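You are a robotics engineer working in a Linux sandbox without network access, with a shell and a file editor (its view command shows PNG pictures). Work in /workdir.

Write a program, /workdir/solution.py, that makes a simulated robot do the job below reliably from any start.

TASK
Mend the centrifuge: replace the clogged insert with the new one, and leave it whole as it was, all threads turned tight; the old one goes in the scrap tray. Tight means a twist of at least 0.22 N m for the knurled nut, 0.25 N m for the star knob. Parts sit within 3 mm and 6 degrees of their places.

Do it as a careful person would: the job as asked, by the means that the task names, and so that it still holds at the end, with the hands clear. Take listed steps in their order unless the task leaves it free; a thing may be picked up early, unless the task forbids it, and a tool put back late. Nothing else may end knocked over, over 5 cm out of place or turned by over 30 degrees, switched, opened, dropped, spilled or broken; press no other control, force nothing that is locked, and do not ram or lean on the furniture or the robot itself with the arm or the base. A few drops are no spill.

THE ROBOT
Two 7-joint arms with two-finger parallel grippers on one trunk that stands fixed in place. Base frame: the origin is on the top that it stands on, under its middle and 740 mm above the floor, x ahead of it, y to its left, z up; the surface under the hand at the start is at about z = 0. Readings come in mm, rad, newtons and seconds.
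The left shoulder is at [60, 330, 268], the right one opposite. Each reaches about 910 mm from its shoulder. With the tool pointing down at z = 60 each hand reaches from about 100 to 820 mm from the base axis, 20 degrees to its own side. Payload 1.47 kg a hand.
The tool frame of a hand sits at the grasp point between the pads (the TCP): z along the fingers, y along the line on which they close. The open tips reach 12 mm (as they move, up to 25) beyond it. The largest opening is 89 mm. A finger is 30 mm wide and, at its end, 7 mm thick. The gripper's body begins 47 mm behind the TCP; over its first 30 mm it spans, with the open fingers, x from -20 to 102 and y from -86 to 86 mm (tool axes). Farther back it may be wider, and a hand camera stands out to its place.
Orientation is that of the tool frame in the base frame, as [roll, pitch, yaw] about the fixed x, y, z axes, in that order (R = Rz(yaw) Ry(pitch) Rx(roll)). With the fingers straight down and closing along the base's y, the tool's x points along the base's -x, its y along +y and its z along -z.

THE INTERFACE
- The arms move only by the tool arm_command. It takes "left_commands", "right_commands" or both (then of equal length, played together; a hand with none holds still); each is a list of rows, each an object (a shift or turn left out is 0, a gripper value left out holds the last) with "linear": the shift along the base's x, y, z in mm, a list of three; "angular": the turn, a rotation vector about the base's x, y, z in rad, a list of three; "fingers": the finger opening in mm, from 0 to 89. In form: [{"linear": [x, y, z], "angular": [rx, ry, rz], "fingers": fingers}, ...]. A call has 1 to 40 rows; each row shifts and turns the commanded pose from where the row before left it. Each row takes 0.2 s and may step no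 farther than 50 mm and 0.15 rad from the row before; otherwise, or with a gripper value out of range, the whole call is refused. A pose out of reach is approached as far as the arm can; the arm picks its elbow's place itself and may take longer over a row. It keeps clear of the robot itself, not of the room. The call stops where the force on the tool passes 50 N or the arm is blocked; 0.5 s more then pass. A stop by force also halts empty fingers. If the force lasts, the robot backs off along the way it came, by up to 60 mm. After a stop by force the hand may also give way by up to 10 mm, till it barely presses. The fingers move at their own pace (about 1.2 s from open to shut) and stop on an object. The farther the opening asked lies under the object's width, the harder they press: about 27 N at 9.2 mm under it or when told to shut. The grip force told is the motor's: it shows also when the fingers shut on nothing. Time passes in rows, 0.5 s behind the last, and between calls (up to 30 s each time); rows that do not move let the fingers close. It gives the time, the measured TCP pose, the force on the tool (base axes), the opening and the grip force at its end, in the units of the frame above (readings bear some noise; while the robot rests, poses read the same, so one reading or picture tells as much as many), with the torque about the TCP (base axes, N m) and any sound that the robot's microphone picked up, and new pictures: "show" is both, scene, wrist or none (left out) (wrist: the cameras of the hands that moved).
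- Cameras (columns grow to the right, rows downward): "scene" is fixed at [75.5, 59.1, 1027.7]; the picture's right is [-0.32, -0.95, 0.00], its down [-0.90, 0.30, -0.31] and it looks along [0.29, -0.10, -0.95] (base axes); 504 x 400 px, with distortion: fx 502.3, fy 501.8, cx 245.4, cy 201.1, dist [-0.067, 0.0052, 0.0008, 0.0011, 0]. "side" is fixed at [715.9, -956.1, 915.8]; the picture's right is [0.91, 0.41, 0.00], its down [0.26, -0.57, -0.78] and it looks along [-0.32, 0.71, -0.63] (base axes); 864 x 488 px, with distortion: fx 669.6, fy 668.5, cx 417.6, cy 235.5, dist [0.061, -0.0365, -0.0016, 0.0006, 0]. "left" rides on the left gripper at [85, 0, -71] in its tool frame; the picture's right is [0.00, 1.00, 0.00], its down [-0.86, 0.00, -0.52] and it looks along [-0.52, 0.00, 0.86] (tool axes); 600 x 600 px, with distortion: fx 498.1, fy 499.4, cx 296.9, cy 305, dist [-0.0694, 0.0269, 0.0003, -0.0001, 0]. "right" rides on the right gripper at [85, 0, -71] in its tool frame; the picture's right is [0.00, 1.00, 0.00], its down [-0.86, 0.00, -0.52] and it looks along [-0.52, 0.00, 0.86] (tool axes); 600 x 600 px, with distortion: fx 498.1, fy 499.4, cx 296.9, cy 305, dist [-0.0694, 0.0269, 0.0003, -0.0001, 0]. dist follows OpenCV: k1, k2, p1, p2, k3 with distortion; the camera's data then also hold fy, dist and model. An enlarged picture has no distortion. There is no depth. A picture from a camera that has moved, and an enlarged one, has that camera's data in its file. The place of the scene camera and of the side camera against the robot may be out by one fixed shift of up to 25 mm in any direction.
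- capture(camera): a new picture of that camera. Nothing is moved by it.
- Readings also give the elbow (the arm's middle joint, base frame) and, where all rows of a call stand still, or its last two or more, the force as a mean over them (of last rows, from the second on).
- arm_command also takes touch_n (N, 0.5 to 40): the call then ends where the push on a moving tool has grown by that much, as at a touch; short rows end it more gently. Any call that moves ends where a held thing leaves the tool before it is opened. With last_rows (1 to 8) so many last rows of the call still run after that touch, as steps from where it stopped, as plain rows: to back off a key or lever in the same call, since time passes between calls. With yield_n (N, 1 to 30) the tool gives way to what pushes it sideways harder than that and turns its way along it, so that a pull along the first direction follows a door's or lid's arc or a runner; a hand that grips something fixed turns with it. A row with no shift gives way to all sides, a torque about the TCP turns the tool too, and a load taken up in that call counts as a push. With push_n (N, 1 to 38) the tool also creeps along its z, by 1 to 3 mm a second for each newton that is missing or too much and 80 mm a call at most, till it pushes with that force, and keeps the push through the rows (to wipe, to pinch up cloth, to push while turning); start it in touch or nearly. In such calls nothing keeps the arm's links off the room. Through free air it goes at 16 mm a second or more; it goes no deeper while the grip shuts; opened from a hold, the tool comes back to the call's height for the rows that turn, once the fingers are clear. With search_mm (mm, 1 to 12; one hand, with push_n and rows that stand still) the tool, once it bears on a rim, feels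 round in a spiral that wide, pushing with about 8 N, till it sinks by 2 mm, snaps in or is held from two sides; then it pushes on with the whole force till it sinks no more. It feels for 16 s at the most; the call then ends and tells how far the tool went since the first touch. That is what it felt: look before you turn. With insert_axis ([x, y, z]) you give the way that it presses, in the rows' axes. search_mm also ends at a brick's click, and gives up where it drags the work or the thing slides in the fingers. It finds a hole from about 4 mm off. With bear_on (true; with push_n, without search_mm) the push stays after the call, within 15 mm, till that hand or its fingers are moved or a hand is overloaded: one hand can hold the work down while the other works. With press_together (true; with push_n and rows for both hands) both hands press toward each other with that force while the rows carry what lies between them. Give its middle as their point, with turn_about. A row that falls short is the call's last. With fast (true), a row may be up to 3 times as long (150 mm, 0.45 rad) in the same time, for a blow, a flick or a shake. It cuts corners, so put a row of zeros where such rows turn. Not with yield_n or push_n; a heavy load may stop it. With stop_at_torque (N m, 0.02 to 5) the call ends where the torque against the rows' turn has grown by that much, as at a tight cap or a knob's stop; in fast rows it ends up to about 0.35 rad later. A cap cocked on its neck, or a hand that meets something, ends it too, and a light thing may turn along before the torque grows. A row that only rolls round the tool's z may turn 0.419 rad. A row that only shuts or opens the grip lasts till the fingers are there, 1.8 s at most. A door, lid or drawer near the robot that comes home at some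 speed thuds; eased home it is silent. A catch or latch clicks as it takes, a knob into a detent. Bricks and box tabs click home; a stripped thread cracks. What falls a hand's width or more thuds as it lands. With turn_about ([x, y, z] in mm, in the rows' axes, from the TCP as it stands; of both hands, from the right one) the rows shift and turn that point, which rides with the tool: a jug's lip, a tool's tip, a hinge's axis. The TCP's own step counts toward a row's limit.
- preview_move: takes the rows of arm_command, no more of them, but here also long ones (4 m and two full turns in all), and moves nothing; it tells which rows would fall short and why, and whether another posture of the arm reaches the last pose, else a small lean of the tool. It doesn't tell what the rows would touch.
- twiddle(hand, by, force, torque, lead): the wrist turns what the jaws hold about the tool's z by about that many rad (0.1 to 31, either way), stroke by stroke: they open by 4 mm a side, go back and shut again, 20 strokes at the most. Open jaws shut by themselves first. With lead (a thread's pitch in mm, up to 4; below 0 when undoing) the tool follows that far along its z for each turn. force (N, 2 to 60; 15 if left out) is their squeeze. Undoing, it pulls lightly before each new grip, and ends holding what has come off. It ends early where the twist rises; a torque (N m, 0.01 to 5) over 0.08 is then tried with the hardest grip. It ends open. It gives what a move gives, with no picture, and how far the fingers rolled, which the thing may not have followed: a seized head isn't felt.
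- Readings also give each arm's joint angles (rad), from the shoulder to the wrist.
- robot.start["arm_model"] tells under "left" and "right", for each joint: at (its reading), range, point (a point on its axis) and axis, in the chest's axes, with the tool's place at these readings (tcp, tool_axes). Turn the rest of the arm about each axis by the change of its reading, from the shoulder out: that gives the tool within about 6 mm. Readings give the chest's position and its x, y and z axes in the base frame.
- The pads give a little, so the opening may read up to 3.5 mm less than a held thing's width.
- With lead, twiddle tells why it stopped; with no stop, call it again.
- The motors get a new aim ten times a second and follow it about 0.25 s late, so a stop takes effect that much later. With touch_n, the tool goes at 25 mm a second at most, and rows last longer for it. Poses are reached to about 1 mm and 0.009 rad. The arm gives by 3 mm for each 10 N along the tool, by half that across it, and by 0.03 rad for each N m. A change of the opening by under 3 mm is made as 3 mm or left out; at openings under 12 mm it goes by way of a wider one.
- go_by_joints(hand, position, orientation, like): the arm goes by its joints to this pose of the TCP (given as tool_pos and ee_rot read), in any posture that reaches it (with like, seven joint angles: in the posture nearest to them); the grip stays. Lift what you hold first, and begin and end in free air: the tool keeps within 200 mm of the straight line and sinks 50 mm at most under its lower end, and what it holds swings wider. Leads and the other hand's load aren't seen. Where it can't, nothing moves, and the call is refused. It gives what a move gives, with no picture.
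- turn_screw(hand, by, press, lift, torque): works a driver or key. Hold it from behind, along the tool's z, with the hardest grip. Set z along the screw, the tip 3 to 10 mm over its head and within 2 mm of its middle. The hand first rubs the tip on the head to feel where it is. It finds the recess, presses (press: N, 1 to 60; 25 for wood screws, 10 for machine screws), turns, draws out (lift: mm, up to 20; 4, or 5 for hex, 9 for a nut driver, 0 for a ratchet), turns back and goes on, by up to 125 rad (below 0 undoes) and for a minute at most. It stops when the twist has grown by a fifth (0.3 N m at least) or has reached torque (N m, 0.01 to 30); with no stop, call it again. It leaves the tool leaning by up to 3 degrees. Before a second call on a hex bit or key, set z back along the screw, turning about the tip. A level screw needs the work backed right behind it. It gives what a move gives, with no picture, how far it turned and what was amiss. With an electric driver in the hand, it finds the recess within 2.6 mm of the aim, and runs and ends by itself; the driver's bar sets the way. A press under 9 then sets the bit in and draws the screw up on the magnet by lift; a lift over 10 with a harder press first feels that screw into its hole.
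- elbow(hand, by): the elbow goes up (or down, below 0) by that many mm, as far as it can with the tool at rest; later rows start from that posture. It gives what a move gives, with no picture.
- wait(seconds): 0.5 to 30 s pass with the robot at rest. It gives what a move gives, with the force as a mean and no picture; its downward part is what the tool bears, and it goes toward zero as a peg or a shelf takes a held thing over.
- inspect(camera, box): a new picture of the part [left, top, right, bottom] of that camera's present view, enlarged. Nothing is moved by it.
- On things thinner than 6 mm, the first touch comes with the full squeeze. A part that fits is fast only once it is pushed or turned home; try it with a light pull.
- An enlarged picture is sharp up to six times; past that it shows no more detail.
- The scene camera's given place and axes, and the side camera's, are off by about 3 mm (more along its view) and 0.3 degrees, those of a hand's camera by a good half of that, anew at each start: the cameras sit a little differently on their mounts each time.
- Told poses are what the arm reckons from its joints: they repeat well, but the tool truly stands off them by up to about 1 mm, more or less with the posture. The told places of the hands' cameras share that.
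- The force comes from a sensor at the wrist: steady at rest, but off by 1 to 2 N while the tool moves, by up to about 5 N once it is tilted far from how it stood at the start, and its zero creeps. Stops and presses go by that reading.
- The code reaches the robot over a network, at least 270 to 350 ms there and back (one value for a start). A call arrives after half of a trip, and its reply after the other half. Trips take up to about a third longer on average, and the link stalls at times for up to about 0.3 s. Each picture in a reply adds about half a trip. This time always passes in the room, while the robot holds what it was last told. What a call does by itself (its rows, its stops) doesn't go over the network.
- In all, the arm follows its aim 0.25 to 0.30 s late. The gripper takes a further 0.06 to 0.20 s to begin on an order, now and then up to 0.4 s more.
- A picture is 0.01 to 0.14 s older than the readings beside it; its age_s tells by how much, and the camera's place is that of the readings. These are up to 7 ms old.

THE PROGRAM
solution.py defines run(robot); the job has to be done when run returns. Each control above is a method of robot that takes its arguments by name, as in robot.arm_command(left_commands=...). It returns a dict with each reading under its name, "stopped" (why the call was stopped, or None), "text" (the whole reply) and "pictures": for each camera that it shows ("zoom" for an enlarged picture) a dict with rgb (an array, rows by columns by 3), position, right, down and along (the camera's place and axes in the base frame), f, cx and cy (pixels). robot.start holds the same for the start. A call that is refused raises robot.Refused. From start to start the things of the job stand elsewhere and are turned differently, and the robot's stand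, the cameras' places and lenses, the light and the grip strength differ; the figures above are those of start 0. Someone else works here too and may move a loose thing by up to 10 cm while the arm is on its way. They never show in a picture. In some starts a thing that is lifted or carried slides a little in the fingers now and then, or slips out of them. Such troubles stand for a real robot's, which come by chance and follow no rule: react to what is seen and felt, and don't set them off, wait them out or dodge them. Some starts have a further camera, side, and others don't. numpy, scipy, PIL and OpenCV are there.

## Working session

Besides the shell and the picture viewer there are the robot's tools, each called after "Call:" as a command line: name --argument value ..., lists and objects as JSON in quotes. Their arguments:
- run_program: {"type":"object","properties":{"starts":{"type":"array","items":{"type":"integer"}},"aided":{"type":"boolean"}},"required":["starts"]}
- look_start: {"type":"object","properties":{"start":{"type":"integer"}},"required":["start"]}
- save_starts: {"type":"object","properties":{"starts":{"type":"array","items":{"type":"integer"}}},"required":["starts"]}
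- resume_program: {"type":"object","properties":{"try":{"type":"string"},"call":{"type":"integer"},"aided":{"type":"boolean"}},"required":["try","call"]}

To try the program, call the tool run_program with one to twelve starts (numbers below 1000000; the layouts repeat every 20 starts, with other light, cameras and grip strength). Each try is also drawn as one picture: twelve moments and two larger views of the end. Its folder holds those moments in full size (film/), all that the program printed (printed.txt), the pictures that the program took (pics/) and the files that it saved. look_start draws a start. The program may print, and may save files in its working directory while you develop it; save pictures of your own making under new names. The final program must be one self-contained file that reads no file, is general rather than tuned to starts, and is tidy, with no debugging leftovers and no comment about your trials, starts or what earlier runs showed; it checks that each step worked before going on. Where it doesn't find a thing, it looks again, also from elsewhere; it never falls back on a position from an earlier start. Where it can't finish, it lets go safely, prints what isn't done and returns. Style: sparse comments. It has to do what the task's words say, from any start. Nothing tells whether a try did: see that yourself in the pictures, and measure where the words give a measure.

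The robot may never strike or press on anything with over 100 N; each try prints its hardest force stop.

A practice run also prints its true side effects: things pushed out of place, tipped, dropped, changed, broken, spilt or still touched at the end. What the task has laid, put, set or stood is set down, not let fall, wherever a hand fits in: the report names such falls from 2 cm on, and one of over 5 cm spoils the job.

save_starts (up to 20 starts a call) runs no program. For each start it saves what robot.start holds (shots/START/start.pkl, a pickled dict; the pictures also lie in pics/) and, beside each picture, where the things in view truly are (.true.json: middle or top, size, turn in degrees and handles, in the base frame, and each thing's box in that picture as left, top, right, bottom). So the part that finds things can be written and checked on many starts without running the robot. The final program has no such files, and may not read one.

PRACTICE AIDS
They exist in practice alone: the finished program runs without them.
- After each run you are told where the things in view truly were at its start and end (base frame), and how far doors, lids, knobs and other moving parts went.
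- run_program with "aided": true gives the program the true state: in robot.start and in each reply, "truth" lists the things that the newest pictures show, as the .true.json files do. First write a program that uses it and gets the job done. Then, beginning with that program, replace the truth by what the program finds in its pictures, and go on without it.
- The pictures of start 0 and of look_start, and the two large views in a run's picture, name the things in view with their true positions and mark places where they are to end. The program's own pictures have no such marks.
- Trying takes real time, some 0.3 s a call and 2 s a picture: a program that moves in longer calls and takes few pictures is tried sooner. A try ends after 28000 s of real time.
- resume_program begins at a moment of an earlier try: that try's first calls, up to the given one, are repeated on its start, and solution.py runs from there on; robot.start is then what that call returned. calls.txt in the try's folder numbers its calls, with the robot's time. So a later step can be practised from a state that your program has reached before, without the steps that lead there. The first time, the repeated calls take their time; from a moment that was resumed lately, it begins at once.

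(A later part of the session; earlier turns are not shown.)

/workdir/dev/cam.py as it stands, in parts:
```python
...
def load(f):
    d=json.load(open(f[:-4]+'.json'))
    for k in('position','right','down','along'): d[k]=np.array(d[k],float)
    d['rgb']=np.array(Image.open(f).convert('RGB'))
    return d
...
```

View /workdir/pics/a.png

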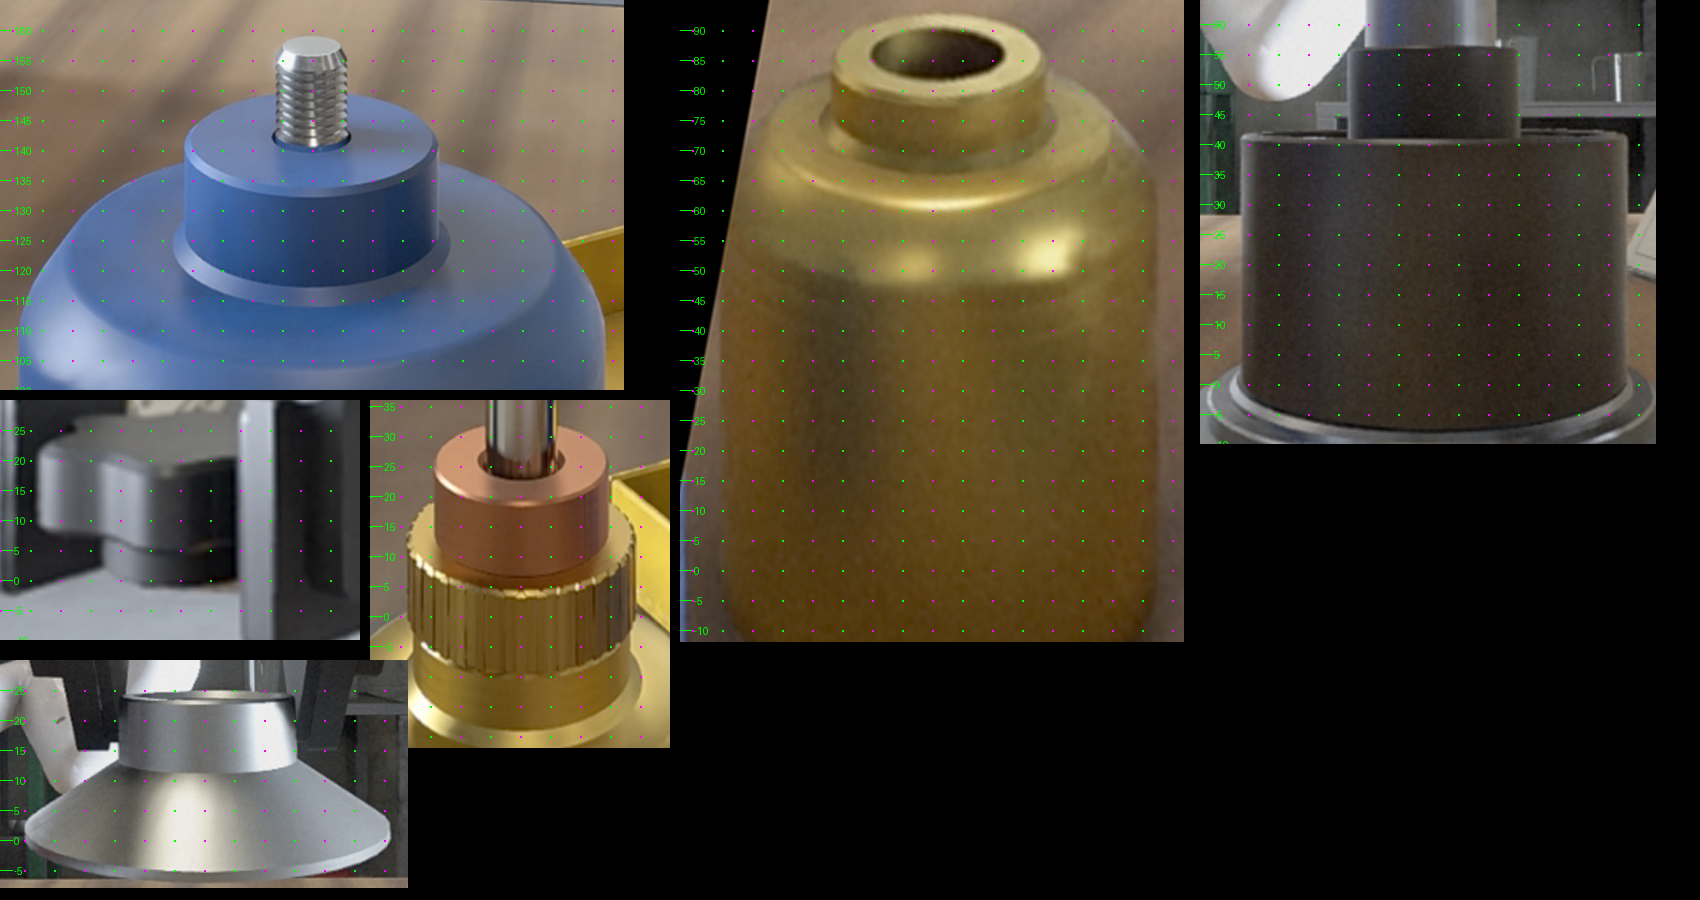

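```bash
cd /workdir; ls; ls dev; cat dev/lib.py; cat dev/cam.py; cat dev/mont.py; ls runs 2>/dev/null
```

```text
dev
pics
runs
shots
solution.py
start0
t0.py
cam.py
lib.py
mk.sh
mont.py
prof.py
import numpy as np, cv2
from scipy.spatial.transform import Rotation as Rot
def orient(az, tilt=0.0):
    base=np.diag([-1.0,1.0,-1.0])
    return Rot.from_euler('z',az,degrees=True).as_matrix()@Rot.from_euler('y',-tilt,degrees=True).as_matrix()@base
def reach(w): return 12+np.sqrt(55**2-(35.465-(89-w)/2)**2)-42.04
class H:
    def __init__(s,robot,side,az,tilt=0):
        s.r=robot; s.side=side; s.last=robot.start; s.c=s.pos; s.cR=s.R; s.az=az; s.tilt=tilt; s.quiet=True
    @property
    def pos(s): return np.array(s.last[s.side+'_tool_pos'],float)
    @property
    def R(s): return Rot.from_euler('xyz',s.last[s.side+'_ee_rot']).as_matrix()
    @property
    def F(s): return np.array(s.last[s.side+'_contact_force'])
    def log(s,tag=''):
        r=s.last;k=s.side
        print(tag,r['t'],r[k+'_tool_pos'],'az%.0f'%s.az,'F',r[k+'_contact_force'],'Tz',r[k+'_ft_torque'][2],'w',r[k+'_opening'],r[k+'_gripper_force'],(r['stopped'] or '')[:75])
        extra=[l for l in r['text'].split('\n') if not l.startswith(('left','right','chest','t:','stopped'))]
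        if extra: print('   ',extra)
    def go(s,p=None,az=None,tilt=None,f=None,step=45,astep=None,hold=0,tag=None,**kw):
        p=s.c if p is None else np.array(p,float); az=s.az if az is None else az; tilt=s.tilt if tilt is None else tilt
        d=p-s.c
        pure=np.linalg.norm(d)<3 and tilt==0==s.tilt
        astep=astep or (23 if pure else 8)
        n=int(max(1,np.ceil(np.linalg.norm(d)/step),np.ceil(np.hypot(az-s.az,tilt-s.tilt)/astep)))
        rows=[];Rp=s.cR
        for i in range(1,n+1):
            Rn=orient(s.az+(az-s.az)*i/n,s.tilt+(tilt-s.tilt)*i/n)
            rows.append({'linear':(d/n).tolist(),'angular':Rot.from_matrix(Rn@Rp.T).as_rotvec().tolist()}); Rp=Rn
            if f is not None: rows[-1]['fingers']=f
        rows+=[{}]*hold
        while rows:
            s.last=s.r.arm_command(**{s.side+'_commands':rows[:40]},**kw); rows=rows[40:]
            if s.last['stopped']: break
        if s.last['stopped']:
            u=np.clip((s.pos-s.c)@d/(d@d),0,1) if d@d>9 else 0
            if abs(az-s.az)>0:
                y=np.degrees(s.last[s.side+'_ee_rot'][2])-180
                mid=(az+s.az)/2; az=mid+(y-mid+180)%360-180
                u=(az-s.az)/(2*(mid-s.az))
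            p=s.c+d*u
        if 'push_n' in kw: p=np.array([p[0],p[1],s.pos[2]])
        s.c,s.az,s.tilt,s.cR=p,az,tilt,orient(az,tilt)
        if tag or s.last['stopped'] or np.linalg.norm(s.pos-p)>2: s.log(tag or '!')
        return s.last
    def by(s,d,**kw): return s.go(s.c+np.array(d,float),**kw)
    def grip(s,f,tag=None):
        s.last=s.r.arm_command(**{s.side+'_commands':[{'fingers':f}]})
        if tag: s.log(tag)
    def snap(s):
        r=s.r.capture(camera=s.side)
        return {t['name']:t for t in r.get('truth',[]) if 'centre' in t}
def show(T,n):
    t=T.get(n); print('   T',n,t and (t['centre'],t['yaw'],t['tilt'],t['foot_top_z']))
SH={'left':np.array([60,330.]),'right':np.array([60,-330.])}
def radial(side,p):
    d=np.array(p[:2])-SH[side]; return np.degrees(np.arctan2(d[1],d[0]))
import json,numpy as np,cv2
from PIL import Image
def load(f):
    d=json.load(open(f[:-4]+'.json'))
    for k in('position','right','down','along'): d[k]=np.array(d[k],float)
    d['rgb']=np.array(Image.open(f).convert('RGB'))
    return d
def ray(p,uv):
    K=np.array([[p['f'],0,p['cx']],[0,p.get('fy',p['f']),p['cy']],[0,0,1]])
    n=cv2.undistortPoints(np.array(uv,float).reshape(-1,1,2),K,np.array(p.get('dist',[0]*5),float)).reshape(-1,2)
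    return n[:,:1]*p['right']+n[:,1:]*p['down']+p['along']
def onplane(p,uv,o,n):
    d=ray(p,uv); return p['position']+d*((np.array(o)-p['position'])@n/(d@n))[:,None]
import sys,glob,numpy as np
from PIL import Image,ImageDraw
out=sys.argv[1];n=int(sys.argv[2]);sz=int(sys.argv[3]);fs=sys.argv[4:]
ims=[]
for f in fs:
    im=Image.open(f).convert('RGB')
    if 'left' in f or 'right' in f or 'zoom' in f: im=im.rotate(180)
    im.thumbnail((sz,sz)); c=Image.new('RGB',(sz,sz)); c.paste(im,(0,0)); ImageDraw.Draw(c).text((3,3),f.replace('runs/','').replace('/pics',''),fill=(0,255,0)); ims.append(np.array(c))
while len(ims)%n: ims.append(np.zeros((sz,sz,3),np.uint8))
Image.fromarray(np.vstack([np.hstack(ims[i:i+n]) for i in range(0,len(ims),n)])).save(out)
002_start0
003_start0
004_start0
005_start0
006_start0
007_start0
008_start0
009_start0
010_start0
011_start1
011_start12
011_start13
011_start15
011_start17
011_start2
011_start3
011_start7
011_start8
011_start9
```

```bash
cd /workdir; cat solution.py | sed -n 50,200p; cat dev/prof.py; ls runs/011_start1 runs/011_start1/pics | head -100; cat shots/1/pics/*scene.true.json | head -150
```

```text
        if tag: s.log(tag)
    def snap(s):
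        r=s.r.capture(camera=s.side)
        return {t['name']:t for t in r.get('truth',[]) if 'centre' in t}
def show(T,n):
    t=T.get(n); print('   T',n,t and (t['centre'],t['yaw'],t['tilt'],t['foot_top_z']))
SH={'left':np.array([60,330.]),'right':np.array([60,-330.])}
def radial(side,p):
    d=np.array(p[:2])-SH[side]; return np.degrees(np.arctan2(d[1],d[0]))
def run(robot):
    A=H(robot,'right',0); L=H(robot,'left',0)
    T={t['name']:t for t in robot.start['truth'] if 'centre' in t}
    C=np.array(T['outer cover']['centre'][:2]+[0]); N=np.array(T['new insert']['centre'][:2]+[0])
    L.go([400,480,420],az=40); L.go([207,734,420],az=100,tag='L')
    A.go([A.c[0],A.c[1],420]); A.go(az=-135)
    def top(xy,z=420):
        az=radial('right',xy)-180
        d=np.array([np.cos(np.radians(az)),np.sin(np.radians(az))])
        A.go([*(np.array(xy)+36*d),z],az=az,tilt=-31,hold=2); A.snap()
    top([400,C[1]-280]); top([C[0]-20,C[1]-60]); top([min(C[0],320)-20,C[1]+140])
    robot.capture(camera='scene')
    r=radial('right',C)
    A.go(C+[0,0,300],az=r-180,tilt=0); A.go(C+[0,0,250])
    for a in(-300,-180,-60):
        A.go(az=r+a,hold=2); A.snap()
    A.go(C+[0,0,300])
    T=A.snap(); 
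    spots=[np.array([C[0]+20,C[1]-150,0]),N]
    P=N
    for k in range(4):
        az=radial('right',P)-180 if k%2==0 else -90
        A.go(P+[0,0,260],az=az,f=89); T=A.snap(); show(T,'new insert')
        A.go(P+[0,0,130]); T=A.snap(); show(T,'new insert')
        if 'new insert' not in T or T['new insert']['tilt']>5: break
        P=np.array(T['new insert']['centre'][:2]+[0]); A.go(P+[0,0,100]); A.go(P+[0,0,38],step=15); A.grip(0,'grip%d'%k); show(A.snap(),'new insert')
        A.go(P+[0,0,260]); show(A.snap(),'new insert')
        P=spots[k%2]; A.go(P+[0,0,260],az=radial('right',P)-180 if k%2 else -90); show(A.snap(),'new insert')
        A.go(P+[0,0,60]); show(A.snap(),'new insert'); A.go(P+[0,0,33],step=8,touch_n=4); A.grip(89); A.go(P+[0,0,260])
from cam import *
import sys
from PIL import ImageDraw
def proj(p,P):
    d=P-p['position']; z=d@p['along']; x=d@p['right']/z; y=d@p['down']/z
    k=np.array(p.get('dist',[0]*5),float); r2=x*x+y*y; s=1+k[0]*r2+k[1]*r2*r2
    return np.stack([p['f']*(x*s+2*k[2]*x*y+k[3]*(r2+2*x*x))+p['cx'],p.get('fy',p['f'])*(y*s+k[2]*(r2+2*y*y)+2*k[3]*x*y)+p['cy']],-1)
def rect(f,c,rmax,z0,z1,s=6):
    """picture resampled on the vertical plane through the axis, facing the camera"""
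    p=load('../runs/'+f); c=np.array([*c],float)
    v=c[:2]-p['position'][:2]; v/=np.linalg.norm(v); e=np.array([v[1],-v[0],0])
    r,z=np.meshgrid(np.arange(-rmax,rmax,1/s),np.arange(z1,z0,-1/s))
    uv=proj(p,c+r[...,None]*e+z[...,None]*np.array([0,0,1.])).astype(np.float32)
    im=Image.fromarray(cv2.remap(np.uint8(255*(p['rgb']/255)**0.7),uv[...,0],uv[...,1],cv2.INTER_CUBIC)); d=ImageDraw.Draw(im)
    for zz in range(int(np.ceil(z0/5)*5),z1,5):
        y=(z1-zz)*s; d.line([(0,y),(12,y)],fill=(0,255,0)); d.text((14,y-5),str(zz),fill=(0,255,0))
        for rr in range(-int(rmax//5)*5,rmax,5): d.point([((rr+rmax)*s+a,y+b) for a in(0,1) for b in (0,1)],fill=(0,255,0) if rr%10 else (255,0,255))
    return im
if __name__=='__main__':
    import glob
    ims=[rect('005_start0/pics/041_zoom.png',(372,-50,28),52,100,165),
     rect('005_start0/pics/028_left.png',(372,-50,183+30),30,-10,30),
     rect('006_start0/pics/061_zoom.png',(372,-50,122),25,-22,36),
     rect('008_start0/pics/190_right.png',(231,10,0),42,-12,95),
     rect('009_start0/pics/189_right.png',(370,-49.5,200),34,-8,30),
     rect('009_start0/pics/200_right.png',(370,-50,40),38,-10,64)]
    W=Image.new('RGB',(1700,900)); 
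    for im,o in zip(ims,[(0,0),(0,400),(370,400),(680,0),(0,660),(1200,0)]): W.paste(im,o)
    W.save('../pics/a.png')
runs/011_start1:
calls.txt
film
film.png
pics
printed.txt
solution.py

runs/011_start1/pics:
000_left.json
000_left.png
000_right.json
000_right.png
000_scene.json
000_scene.png
000_side.json
000_side.png
008_right.json
008_right.png
010_right.json
010_right.png
013_right.json
013_right.png
014_scene.json
014_scene.png
019_right.json
019_right.png
021_right.json
021_right.png
024_right.json
024_right.png
026_right.json
026_right.png
029_right.json
029_right.png
031_right.json
031_right.png
036_right.json
036_right.png
039_right.json
039_right.png
041_right.json
041_right.png
044_right.json
044_right.png
050_right.json
050_right.png
052_right.json
052_right.png
057_right.json
057_right.png
060_right.json
060_right.png
062_right.json
062_right.png
065_right.json
065_right.png
071_right.json
071_right.png
074_right.json
074_right.png
079_right.json
079_right.png
081_right.json
081_right.png
083_right.json
083_right.png
086_right.json
086_right.png
092_right.json
092_right.png
094_right.json
094_right.png
099_right.json
099_right.png
102_right.json
102_right.png
104_right.json
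104_right.png
107_right.json
107_right.png
{"time_s": 0.0, "things": [{"name": "new insert", "centre": [207.0, 212.0, 27.0], "size": [64.0, 64.0, 54.0], "yaw": -10.0, "tilt": 0, "foot_top_z": [0.0, 54.0], "box": [216, 240, 243, 268]}, {"name": "outer cover", "centre": [370.0, 50.0, 99.0], "size": [96.0, 96.0, 141.0], "yaw": -90.0, "tilt": 0, "foot_top_z": [28.0, 169.0], "box": [212, 131, 253, 179]}, {"name": "star knob", "centre": [370.0, 50.0, 180.0], "size": [49.0, 43.0, 22.0], "yaw": -90.0, "tilt": 0, "foot_top_z": [169.0, 191.0], "box": [219, 137, 241, 160]}, {"name": "scrap tray", "top": [391.0, -257.0, 4.0], "size": [142.0, 142.0], "yaw": -90.0}, {"name": "leaflet", "centre": [562.0, 333.0, 133.0], "size": [420.0, 193.0, 265.0], "yaw": -81.0, "tilt": 0, "foot_top_z": [0.0, 265.0], "box": [-16, 68, 157, 273]}, {"name": "scrap tray", "centre": [391.0, -257.0, 15.0], "size": [150.0, 150.0, 30.0], "yaw": -90.0, "tilt": 0, "foot_top_z": [0.0, 30.0], "box": [281, 46, 354, 114]}]}
```

View /workdir/start0/pics/000_side.png

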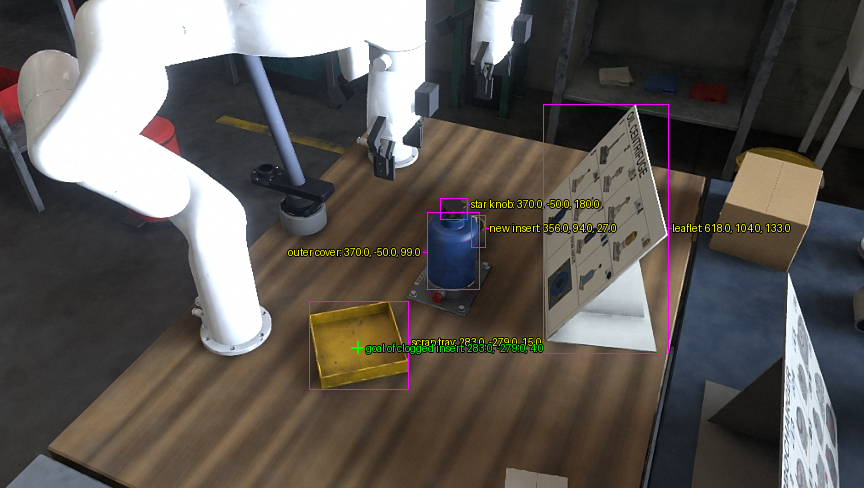

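```bash
cd /workdir; python3 dev/mont.py pics/a.png 4 420 runs/011_start1/pics/{008,010,013}_right.png runs/011_start1/pics/014_scene.png runs/011_start7/pics/{008,010,013}_right.png runs/011_start7/pics/014_scene.png runs/011_start8/pics/{008,010,013}_right.png runs/011_start8/pics/014_scene.png; for s in $(seq 0 19); do python3 - <<E
import json,glob
T={}
for f in glob.glob('shots/$s/pics/*.true.json'):
    for t in json.load(open(f))['things']:
        if 'centre' in t: T[t['name']]=t
print($s,*[(k[:7],[int(v) for v in T[k]['centre'][:2]],int(T[k]['yaw'])) for k in ('outer cover','new insert','scrap tray','leaflet') if k in T])
E
done
```

```text
0 ('outer c', [370, -50], -90) ('new ins', [356, 94], 122) ('scrap t', [283, -279], -51) ('leaflet', [618, 104], -73)
1 ('outer c', [370, 50], -90) ('new ins', [207, 212], -10) ('scrap t', [391, -257], -90) ('leaflet', [562, 333], -81)
2 ('outer c', [320, 100], -90) ('new ins', [216, 128], -12)
3 ('outer c', [220, 100], -90) ('new ins', [325, 173], -113) ('scrap t', [170, -140], -105) ('leaflet', [504, 252], -93)
4 ('outer c', [370, 150], -90) ('new ins', [411, 277], -63) ('leaflet', [610, 280], -87)
5 ('outer c', [370, 50], -90) ('new ins', [344, 223], -112)
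6 ('outer c', [320, 100], -90) ('new ins', [207, 267], -109) ('scrap t', [317, -233], -109) ('leaflet', [582, 223], -89)
7 ('outer c', [320, -50], -90) ('new ins', [182, 80], -126) ('leaflet', [531, 244], -85)
8 ('outer c', [370, -100], -90) ('new ins', [204, 110], -2) ('leaflet', [568, 159], -91)
9 ('outer c', [370, 0], -90) ('new ins', [273, 214], 60)
10 ('outer c', [370, 150], -90) ('new ins', [240, 353], 111) ('leaflet', [615, 297], -93)
11 ('outer c', [370, -100], -90) ('new ins', [305, 106], 64) ('scrap t', [337, -378], -67) ('leaflet', [593, 212], -79)
12 ('outer c', [270, -150], -90) ('new ins', [162, -13], -5) ('scrap t', [201, -467], -78) ('leaflet', [544, -20], -91)
13 ('outer c', [270, -50], -90) ('new ins', [210, 218], 162) ('scrap t', [288, -416], -123) ('leaflet', [538, 145], -101)
14 ('outer c', [320, 0], -90) ('new ins', [320, 116], 49) ('leaflet', [524, 216], -92)
15 ('outer c', [370, 0], -90) ('new ins', [218, 196], -133) ('scrap t', [350, -363], -99) ('leaflet', [610, 257], -86)
16 ('outer c', [370, 150], -90) ('new ins', [301, 309], -17) ('leaflet', [614, 260], -76)
17 ('outer c', [270, 0], -90) ('new ins', [224, 156], 114) ('scrap t', [270, -310], -115) ('leaflet', [532, 117], -84)
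18 ('outer c', [320, 100], -90) ('new ins', [185, 274], -128) ('leaflet', [524, 282], -89)
19 ('outer c', [320, 100], -90) ('new ins', [350, 321], -124) ('leaflet', [576, 279], -90)
```

View /workdir/pics/a.png

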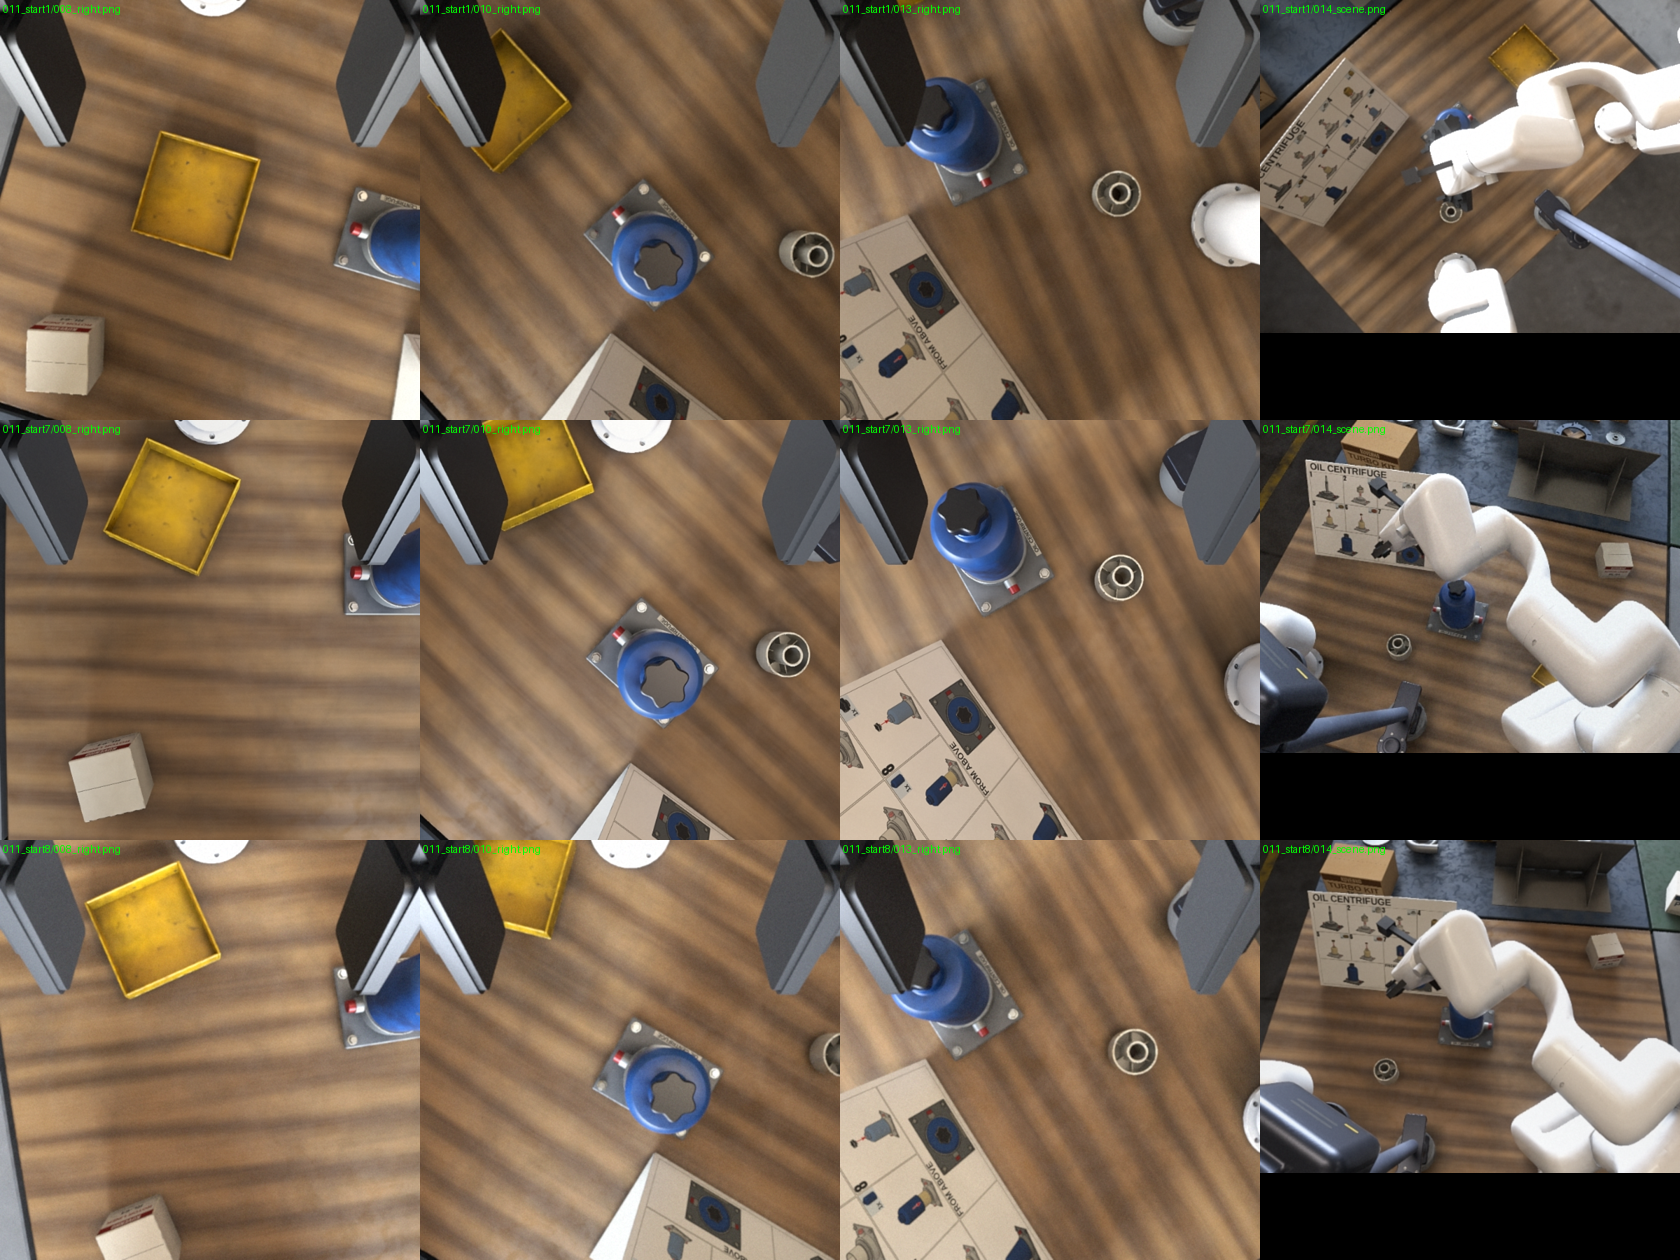

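```bash
cd /workdir; cat runs/011_start1/pics/019_right.json; echo; head -30 runs/011_start1/calls.txt | cut -c1-200; python3 - <<E
import pickle
d=pickle.load(open('shots/1/start.pkl','rb'))
print(d.keys()); print(d['arm_model']['right']); print({k:v for k,v in d['pictures']['right'].items() if k!='rgb'})
E
cat runs/011_start13/printed.txt | cut -c1-170 | head -40
```

```text
{"position": [399.3, -29.8, 321.4], "right": [-0.9345, -0.356, 0.0009], "down": [-0.3041, 0.7996, 0.5178], "along": [-0.1851, 0.4836, -0.8555], "f": 498.1, "cx": 296.9, "cy": 305.0, "fy": 499.4, "dist": [-0.0694, 0.0269, 0.0003, -0.0001, 0], "model": "radial", "age_s": 0.023}
1 3.2 s arm_command
2 5.8 s arm_command
3 6.9 s arm_command
4 9.1 s arm_command
5 11.6 s arm_command
6 12.0 s capture
7 14.5 s arm_command
8 14.9 s capture
9 17.5 s arm_command
10 17.8 s capture
11 18.4 s capture
12 20.6 s arm_command
13 21.9 s arm_command
14 24.5 s arm_command
15 24.9 s capture
16 27.6 s arm_command
17 28.1 s capture
18 30.8 s arm_command
19 31.2 s capture
20 32.7 s arm_command
21 33.2 s capture
22 36.7 s arm_command
23 37.1 s capture
24 39.0 s arm_command
25 39.4 s capture
26 40.7 s arm_command
27 42.7 s arm_command
28 45.2 s arm_command
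29 45.7 s capture
30 48.0 s arm_command
dict_keys(['stopped', 'text', 't', 'left_tool_pos', 'left_ee_rot', 'left_contact_force', 'left_ft_torque', 'left_opening', 'left_gripper_force', 'left_joint angles', 'left_elbow', 'right_tool_pos', 'right_ee_rot', 'right_contact_force', 'right_ft_torque', 'right_opening', 'right_gripper_force', 'right_joint angles', 'right_elbow', 'chest position', 'chest axes', 'pictures', 'arm_model'])
{'at': [0.9636, -0.32271, -0.29269, 1.80537, -0.09215, 1.64567, -2.46388], 'range': [[-3.05433, 3.05433], [-2.02458, 2.05949], [-3.05433, 3.05433], [-0.05236, 3.15905], [-3.05433, 3.05433], [-1.65806, 3.10669], [-3.05433, 3.05433]], 'point': [[60.0, -330.0, 0.0], [60.0, -330.0, 0.0], [7.0, -406.3, 277.9], [46.6, -375.8, 293.9], [312.5, -170.7, 396.5], [312.5, -170.7, 396.5], [371.8, -123.0, 299.5]], 'axis': [[0.0, 0.0, 1.0], [-0.8212, 0.5706, 0.0], [-0.181, -0.2604, 0.9484], [-0.6301, 0.7711, 0.0915], [0.7765, 0.6256, 0.0749], [-0.6274, 0.7787, -0.0003], [0.0004, -0.0001, -1.0]], 'slides': [False, False, False, False, False, False, False], 'tcp': [371.8, -123.0, 149.7], 'tool_axes': [[-1.0, -0.0005, -0.0004], [-0.0005, 1.0, -0.0001], [0.0004, -0.0001, -1.0]]}
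{'position': array([ 286.4, -123.5,  489.2]), 'right': array([ 1.e-04,  1.e+00, -9.e-04]), 'down': array([8.563e-01, 4.000e-04, 5.164e-01]), 'along': array([ 0.5164, -0.0009, -0.8563]), 'f': 498.1, 'cx': 296.9, 'cy': 305.0, 'fy': 499.4, 'dist': array([-0.0694,  0.0269,  0.0003, -0.0001,  0.    ]), 'model': 'radial', 'age_s': 0.035}
L 5.6 [206.9, 734.8, 420.2] az100 F [0.1, -0.2, 0.0] Tz 0.0 w 88.8 0.1 
   T new insert ([210.0, 218.0, 27.0], 162.0, 0, [0.0, 54.0])
   T new insert ([210.0, 218.0, 27.0], 162.0, 0, [0.0, 54.0])
grip0 43.6 [210.4, 217.3, 37.9] az-105 F [-0.2, 0.1, 0.3] Tz 0.0 w 64.1 27.0 
   T new insert ([210.0, 218.0, 27.0], 162.0, 0, [0.0, 54.0])
   T new insert ([210.0, 218.0, 249.0], 162.0, 0, [222.0, 276.0])
   T new insert ([290.0, -199.0, 248.0], 174.0, 0, [221.0, 275.0])
   T new insert ([290.0, -200.0, 49.0], 173.0, 1, [21.0, 76.0])
! 53.8 [290.0, -200.4, 57.9] az-90 F [-0.4, -0.8, 0.8] Tz 0.04 w 63.6 26.5 stopped in row 2 (right hand): the force on the tool changed by as much as 
   T new insert ([291.0, -182.0, 27.0], 173.0, 0, [0.0, 54.0])
   T new insert ([291.0, -182.0, 27.0], 173.0, 0, [0.0, 54.0])
! 63.9 [296.2, -176.0, 69.3] az-90 F [-2.8, 0.4, 4.1] Tz -0.03 w 88.5 0.2 stopped in row 5 (right hand): the force on the tool passed its limit at 50
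    ['stops so far: 1, the hardest at 50 N']
grip1 66.0 [298.4, -174.7, 72.4] az-90 F [-0.5, -4.7, 3.3] Tz 0.03 w 28.3 27.8 
    ['stops so far: 1, the hardest at 50 N']
   T new insert ([299.0, -181.0, 27.0], 171.0, 0, [0.0, 54.0])
! 68.5 [298.4, -174.7, 261.6] az-90 F [0.4, 0.0, -0.3] Tz -0.01 w 28.3 28.1 
    ['stops so far: 1, the hardest at 50 N']
   T new insert ([300.0, -181.0, 217.0], 171.0, 1, [189.0, 244.0])
! 72.8 [217.8, 225.9, 263.0] az-105 F [-0.1, 0.4, 0.1] Tz 0.0 w 28.3 27.6 
    ['stops so far: 1, the hardest at 50 N']
   T new insert ([213.0, 199.0, 231.0], 162.0, 65, [184.0, 277.0])
! 75.1 [218.9, 226.5, 65.3] az-105 F [0.7, 1.0, 4.5] Tz 0.04 w 28.3 27.3 
    ['stops so far: 1, the hardest at 50 N']
   T new insert ([213.0, 198.0, 37.0], 164.0, 76, [-7.0, 82.0])
! 77.3 [218.8, 226.4, 54.3] az-105 F [-0.3, 0.6, 1.2] Tz 0.0 w 28.3 27.8 stopped in row 3 (right hand): the force on the tool changed by as much as 
    ['stops so far: 1, the hardest at 50 N']
! 81.9 [217.5, 225.4, 259.3] az-105 F [0.3, 0.3, -0.2] Tz 0.0 w 88.8 0.0 
    ['stops so far: 1, the hardest at 50 N']
! 83.0 [217.6, 225.9, 259.3] az-105 F [0.0, 0.3, 0.1] Tz 0.0 w 88.8 0.0 
    ['stops so far: 1, the hardest at 50 N']
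   T new insert ([215.0, 197.0, 32.0], 167.0, 90, [-5.0, 68.0])
! 85.1 [217.7, 226.3, 130.1] az-105 F [-0.3, 0.1, 0.3] Tz 0.0 w 88.8 0.0 
    ['stops so far: 1, the hardest at 50 N']
   T new insert ([215.0, 197.0, 32.0], 167.0, 90, [-5.0, 68.0])
```

```bash
cd /workdir; python3 dev/mont.py pics/a.png 4 420 runs/011_start1/pics/{019,021,031,036}_right.png runs/011_start7/pics/{019,021,031,036}_right.png; for r in 003 004 005 006 007 008 009 010; do echo $r $(ls runs/${r}_start0/pics/*.png | xargs -n1 basename | sed 's/.png//' | tr '\n' ' '); done
```

```text
003 000_left 000_right 000_scene 000_side 004_right 006_right 008_right 011_right 012_side
004 013_side 016_right 019_right 022_right
005 024_right 028_left 029_zoom 036_right 039_right 040_left 041_zoom
006 043_zoom 047_right 051_left 058_right 060_left 061_zoom 062_right 063_left 066_left 067_zoom 068_right 076_right 079_left 080_zoom 081_right
007 082_right 090_right 098_right 106_right 113_right 121_right 129_right 136_right 144_right 152_right 155_zoom 156_right 159_zoom 160_right 164_left 171_right 174_left 175_zoom 176_right
008 177_right 178_zoom 179_zoom 182_zoom 183_left 190_right 192_right 193_zoom 195_right 196_zoom
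009 178_right 183_right 185_right 187_right 189_right 196_right 200_right 202_right 204_right 206_right 222_right 226_right 232_right 235_right 241_right 247_right 250_right 254_right 259_right 262_right 265_right
010 328_right 333_right 338_right 341_right 345_right 349_right 355_right 359_right 363_right 367_right 372_right 376_right 379_right 382_right
```

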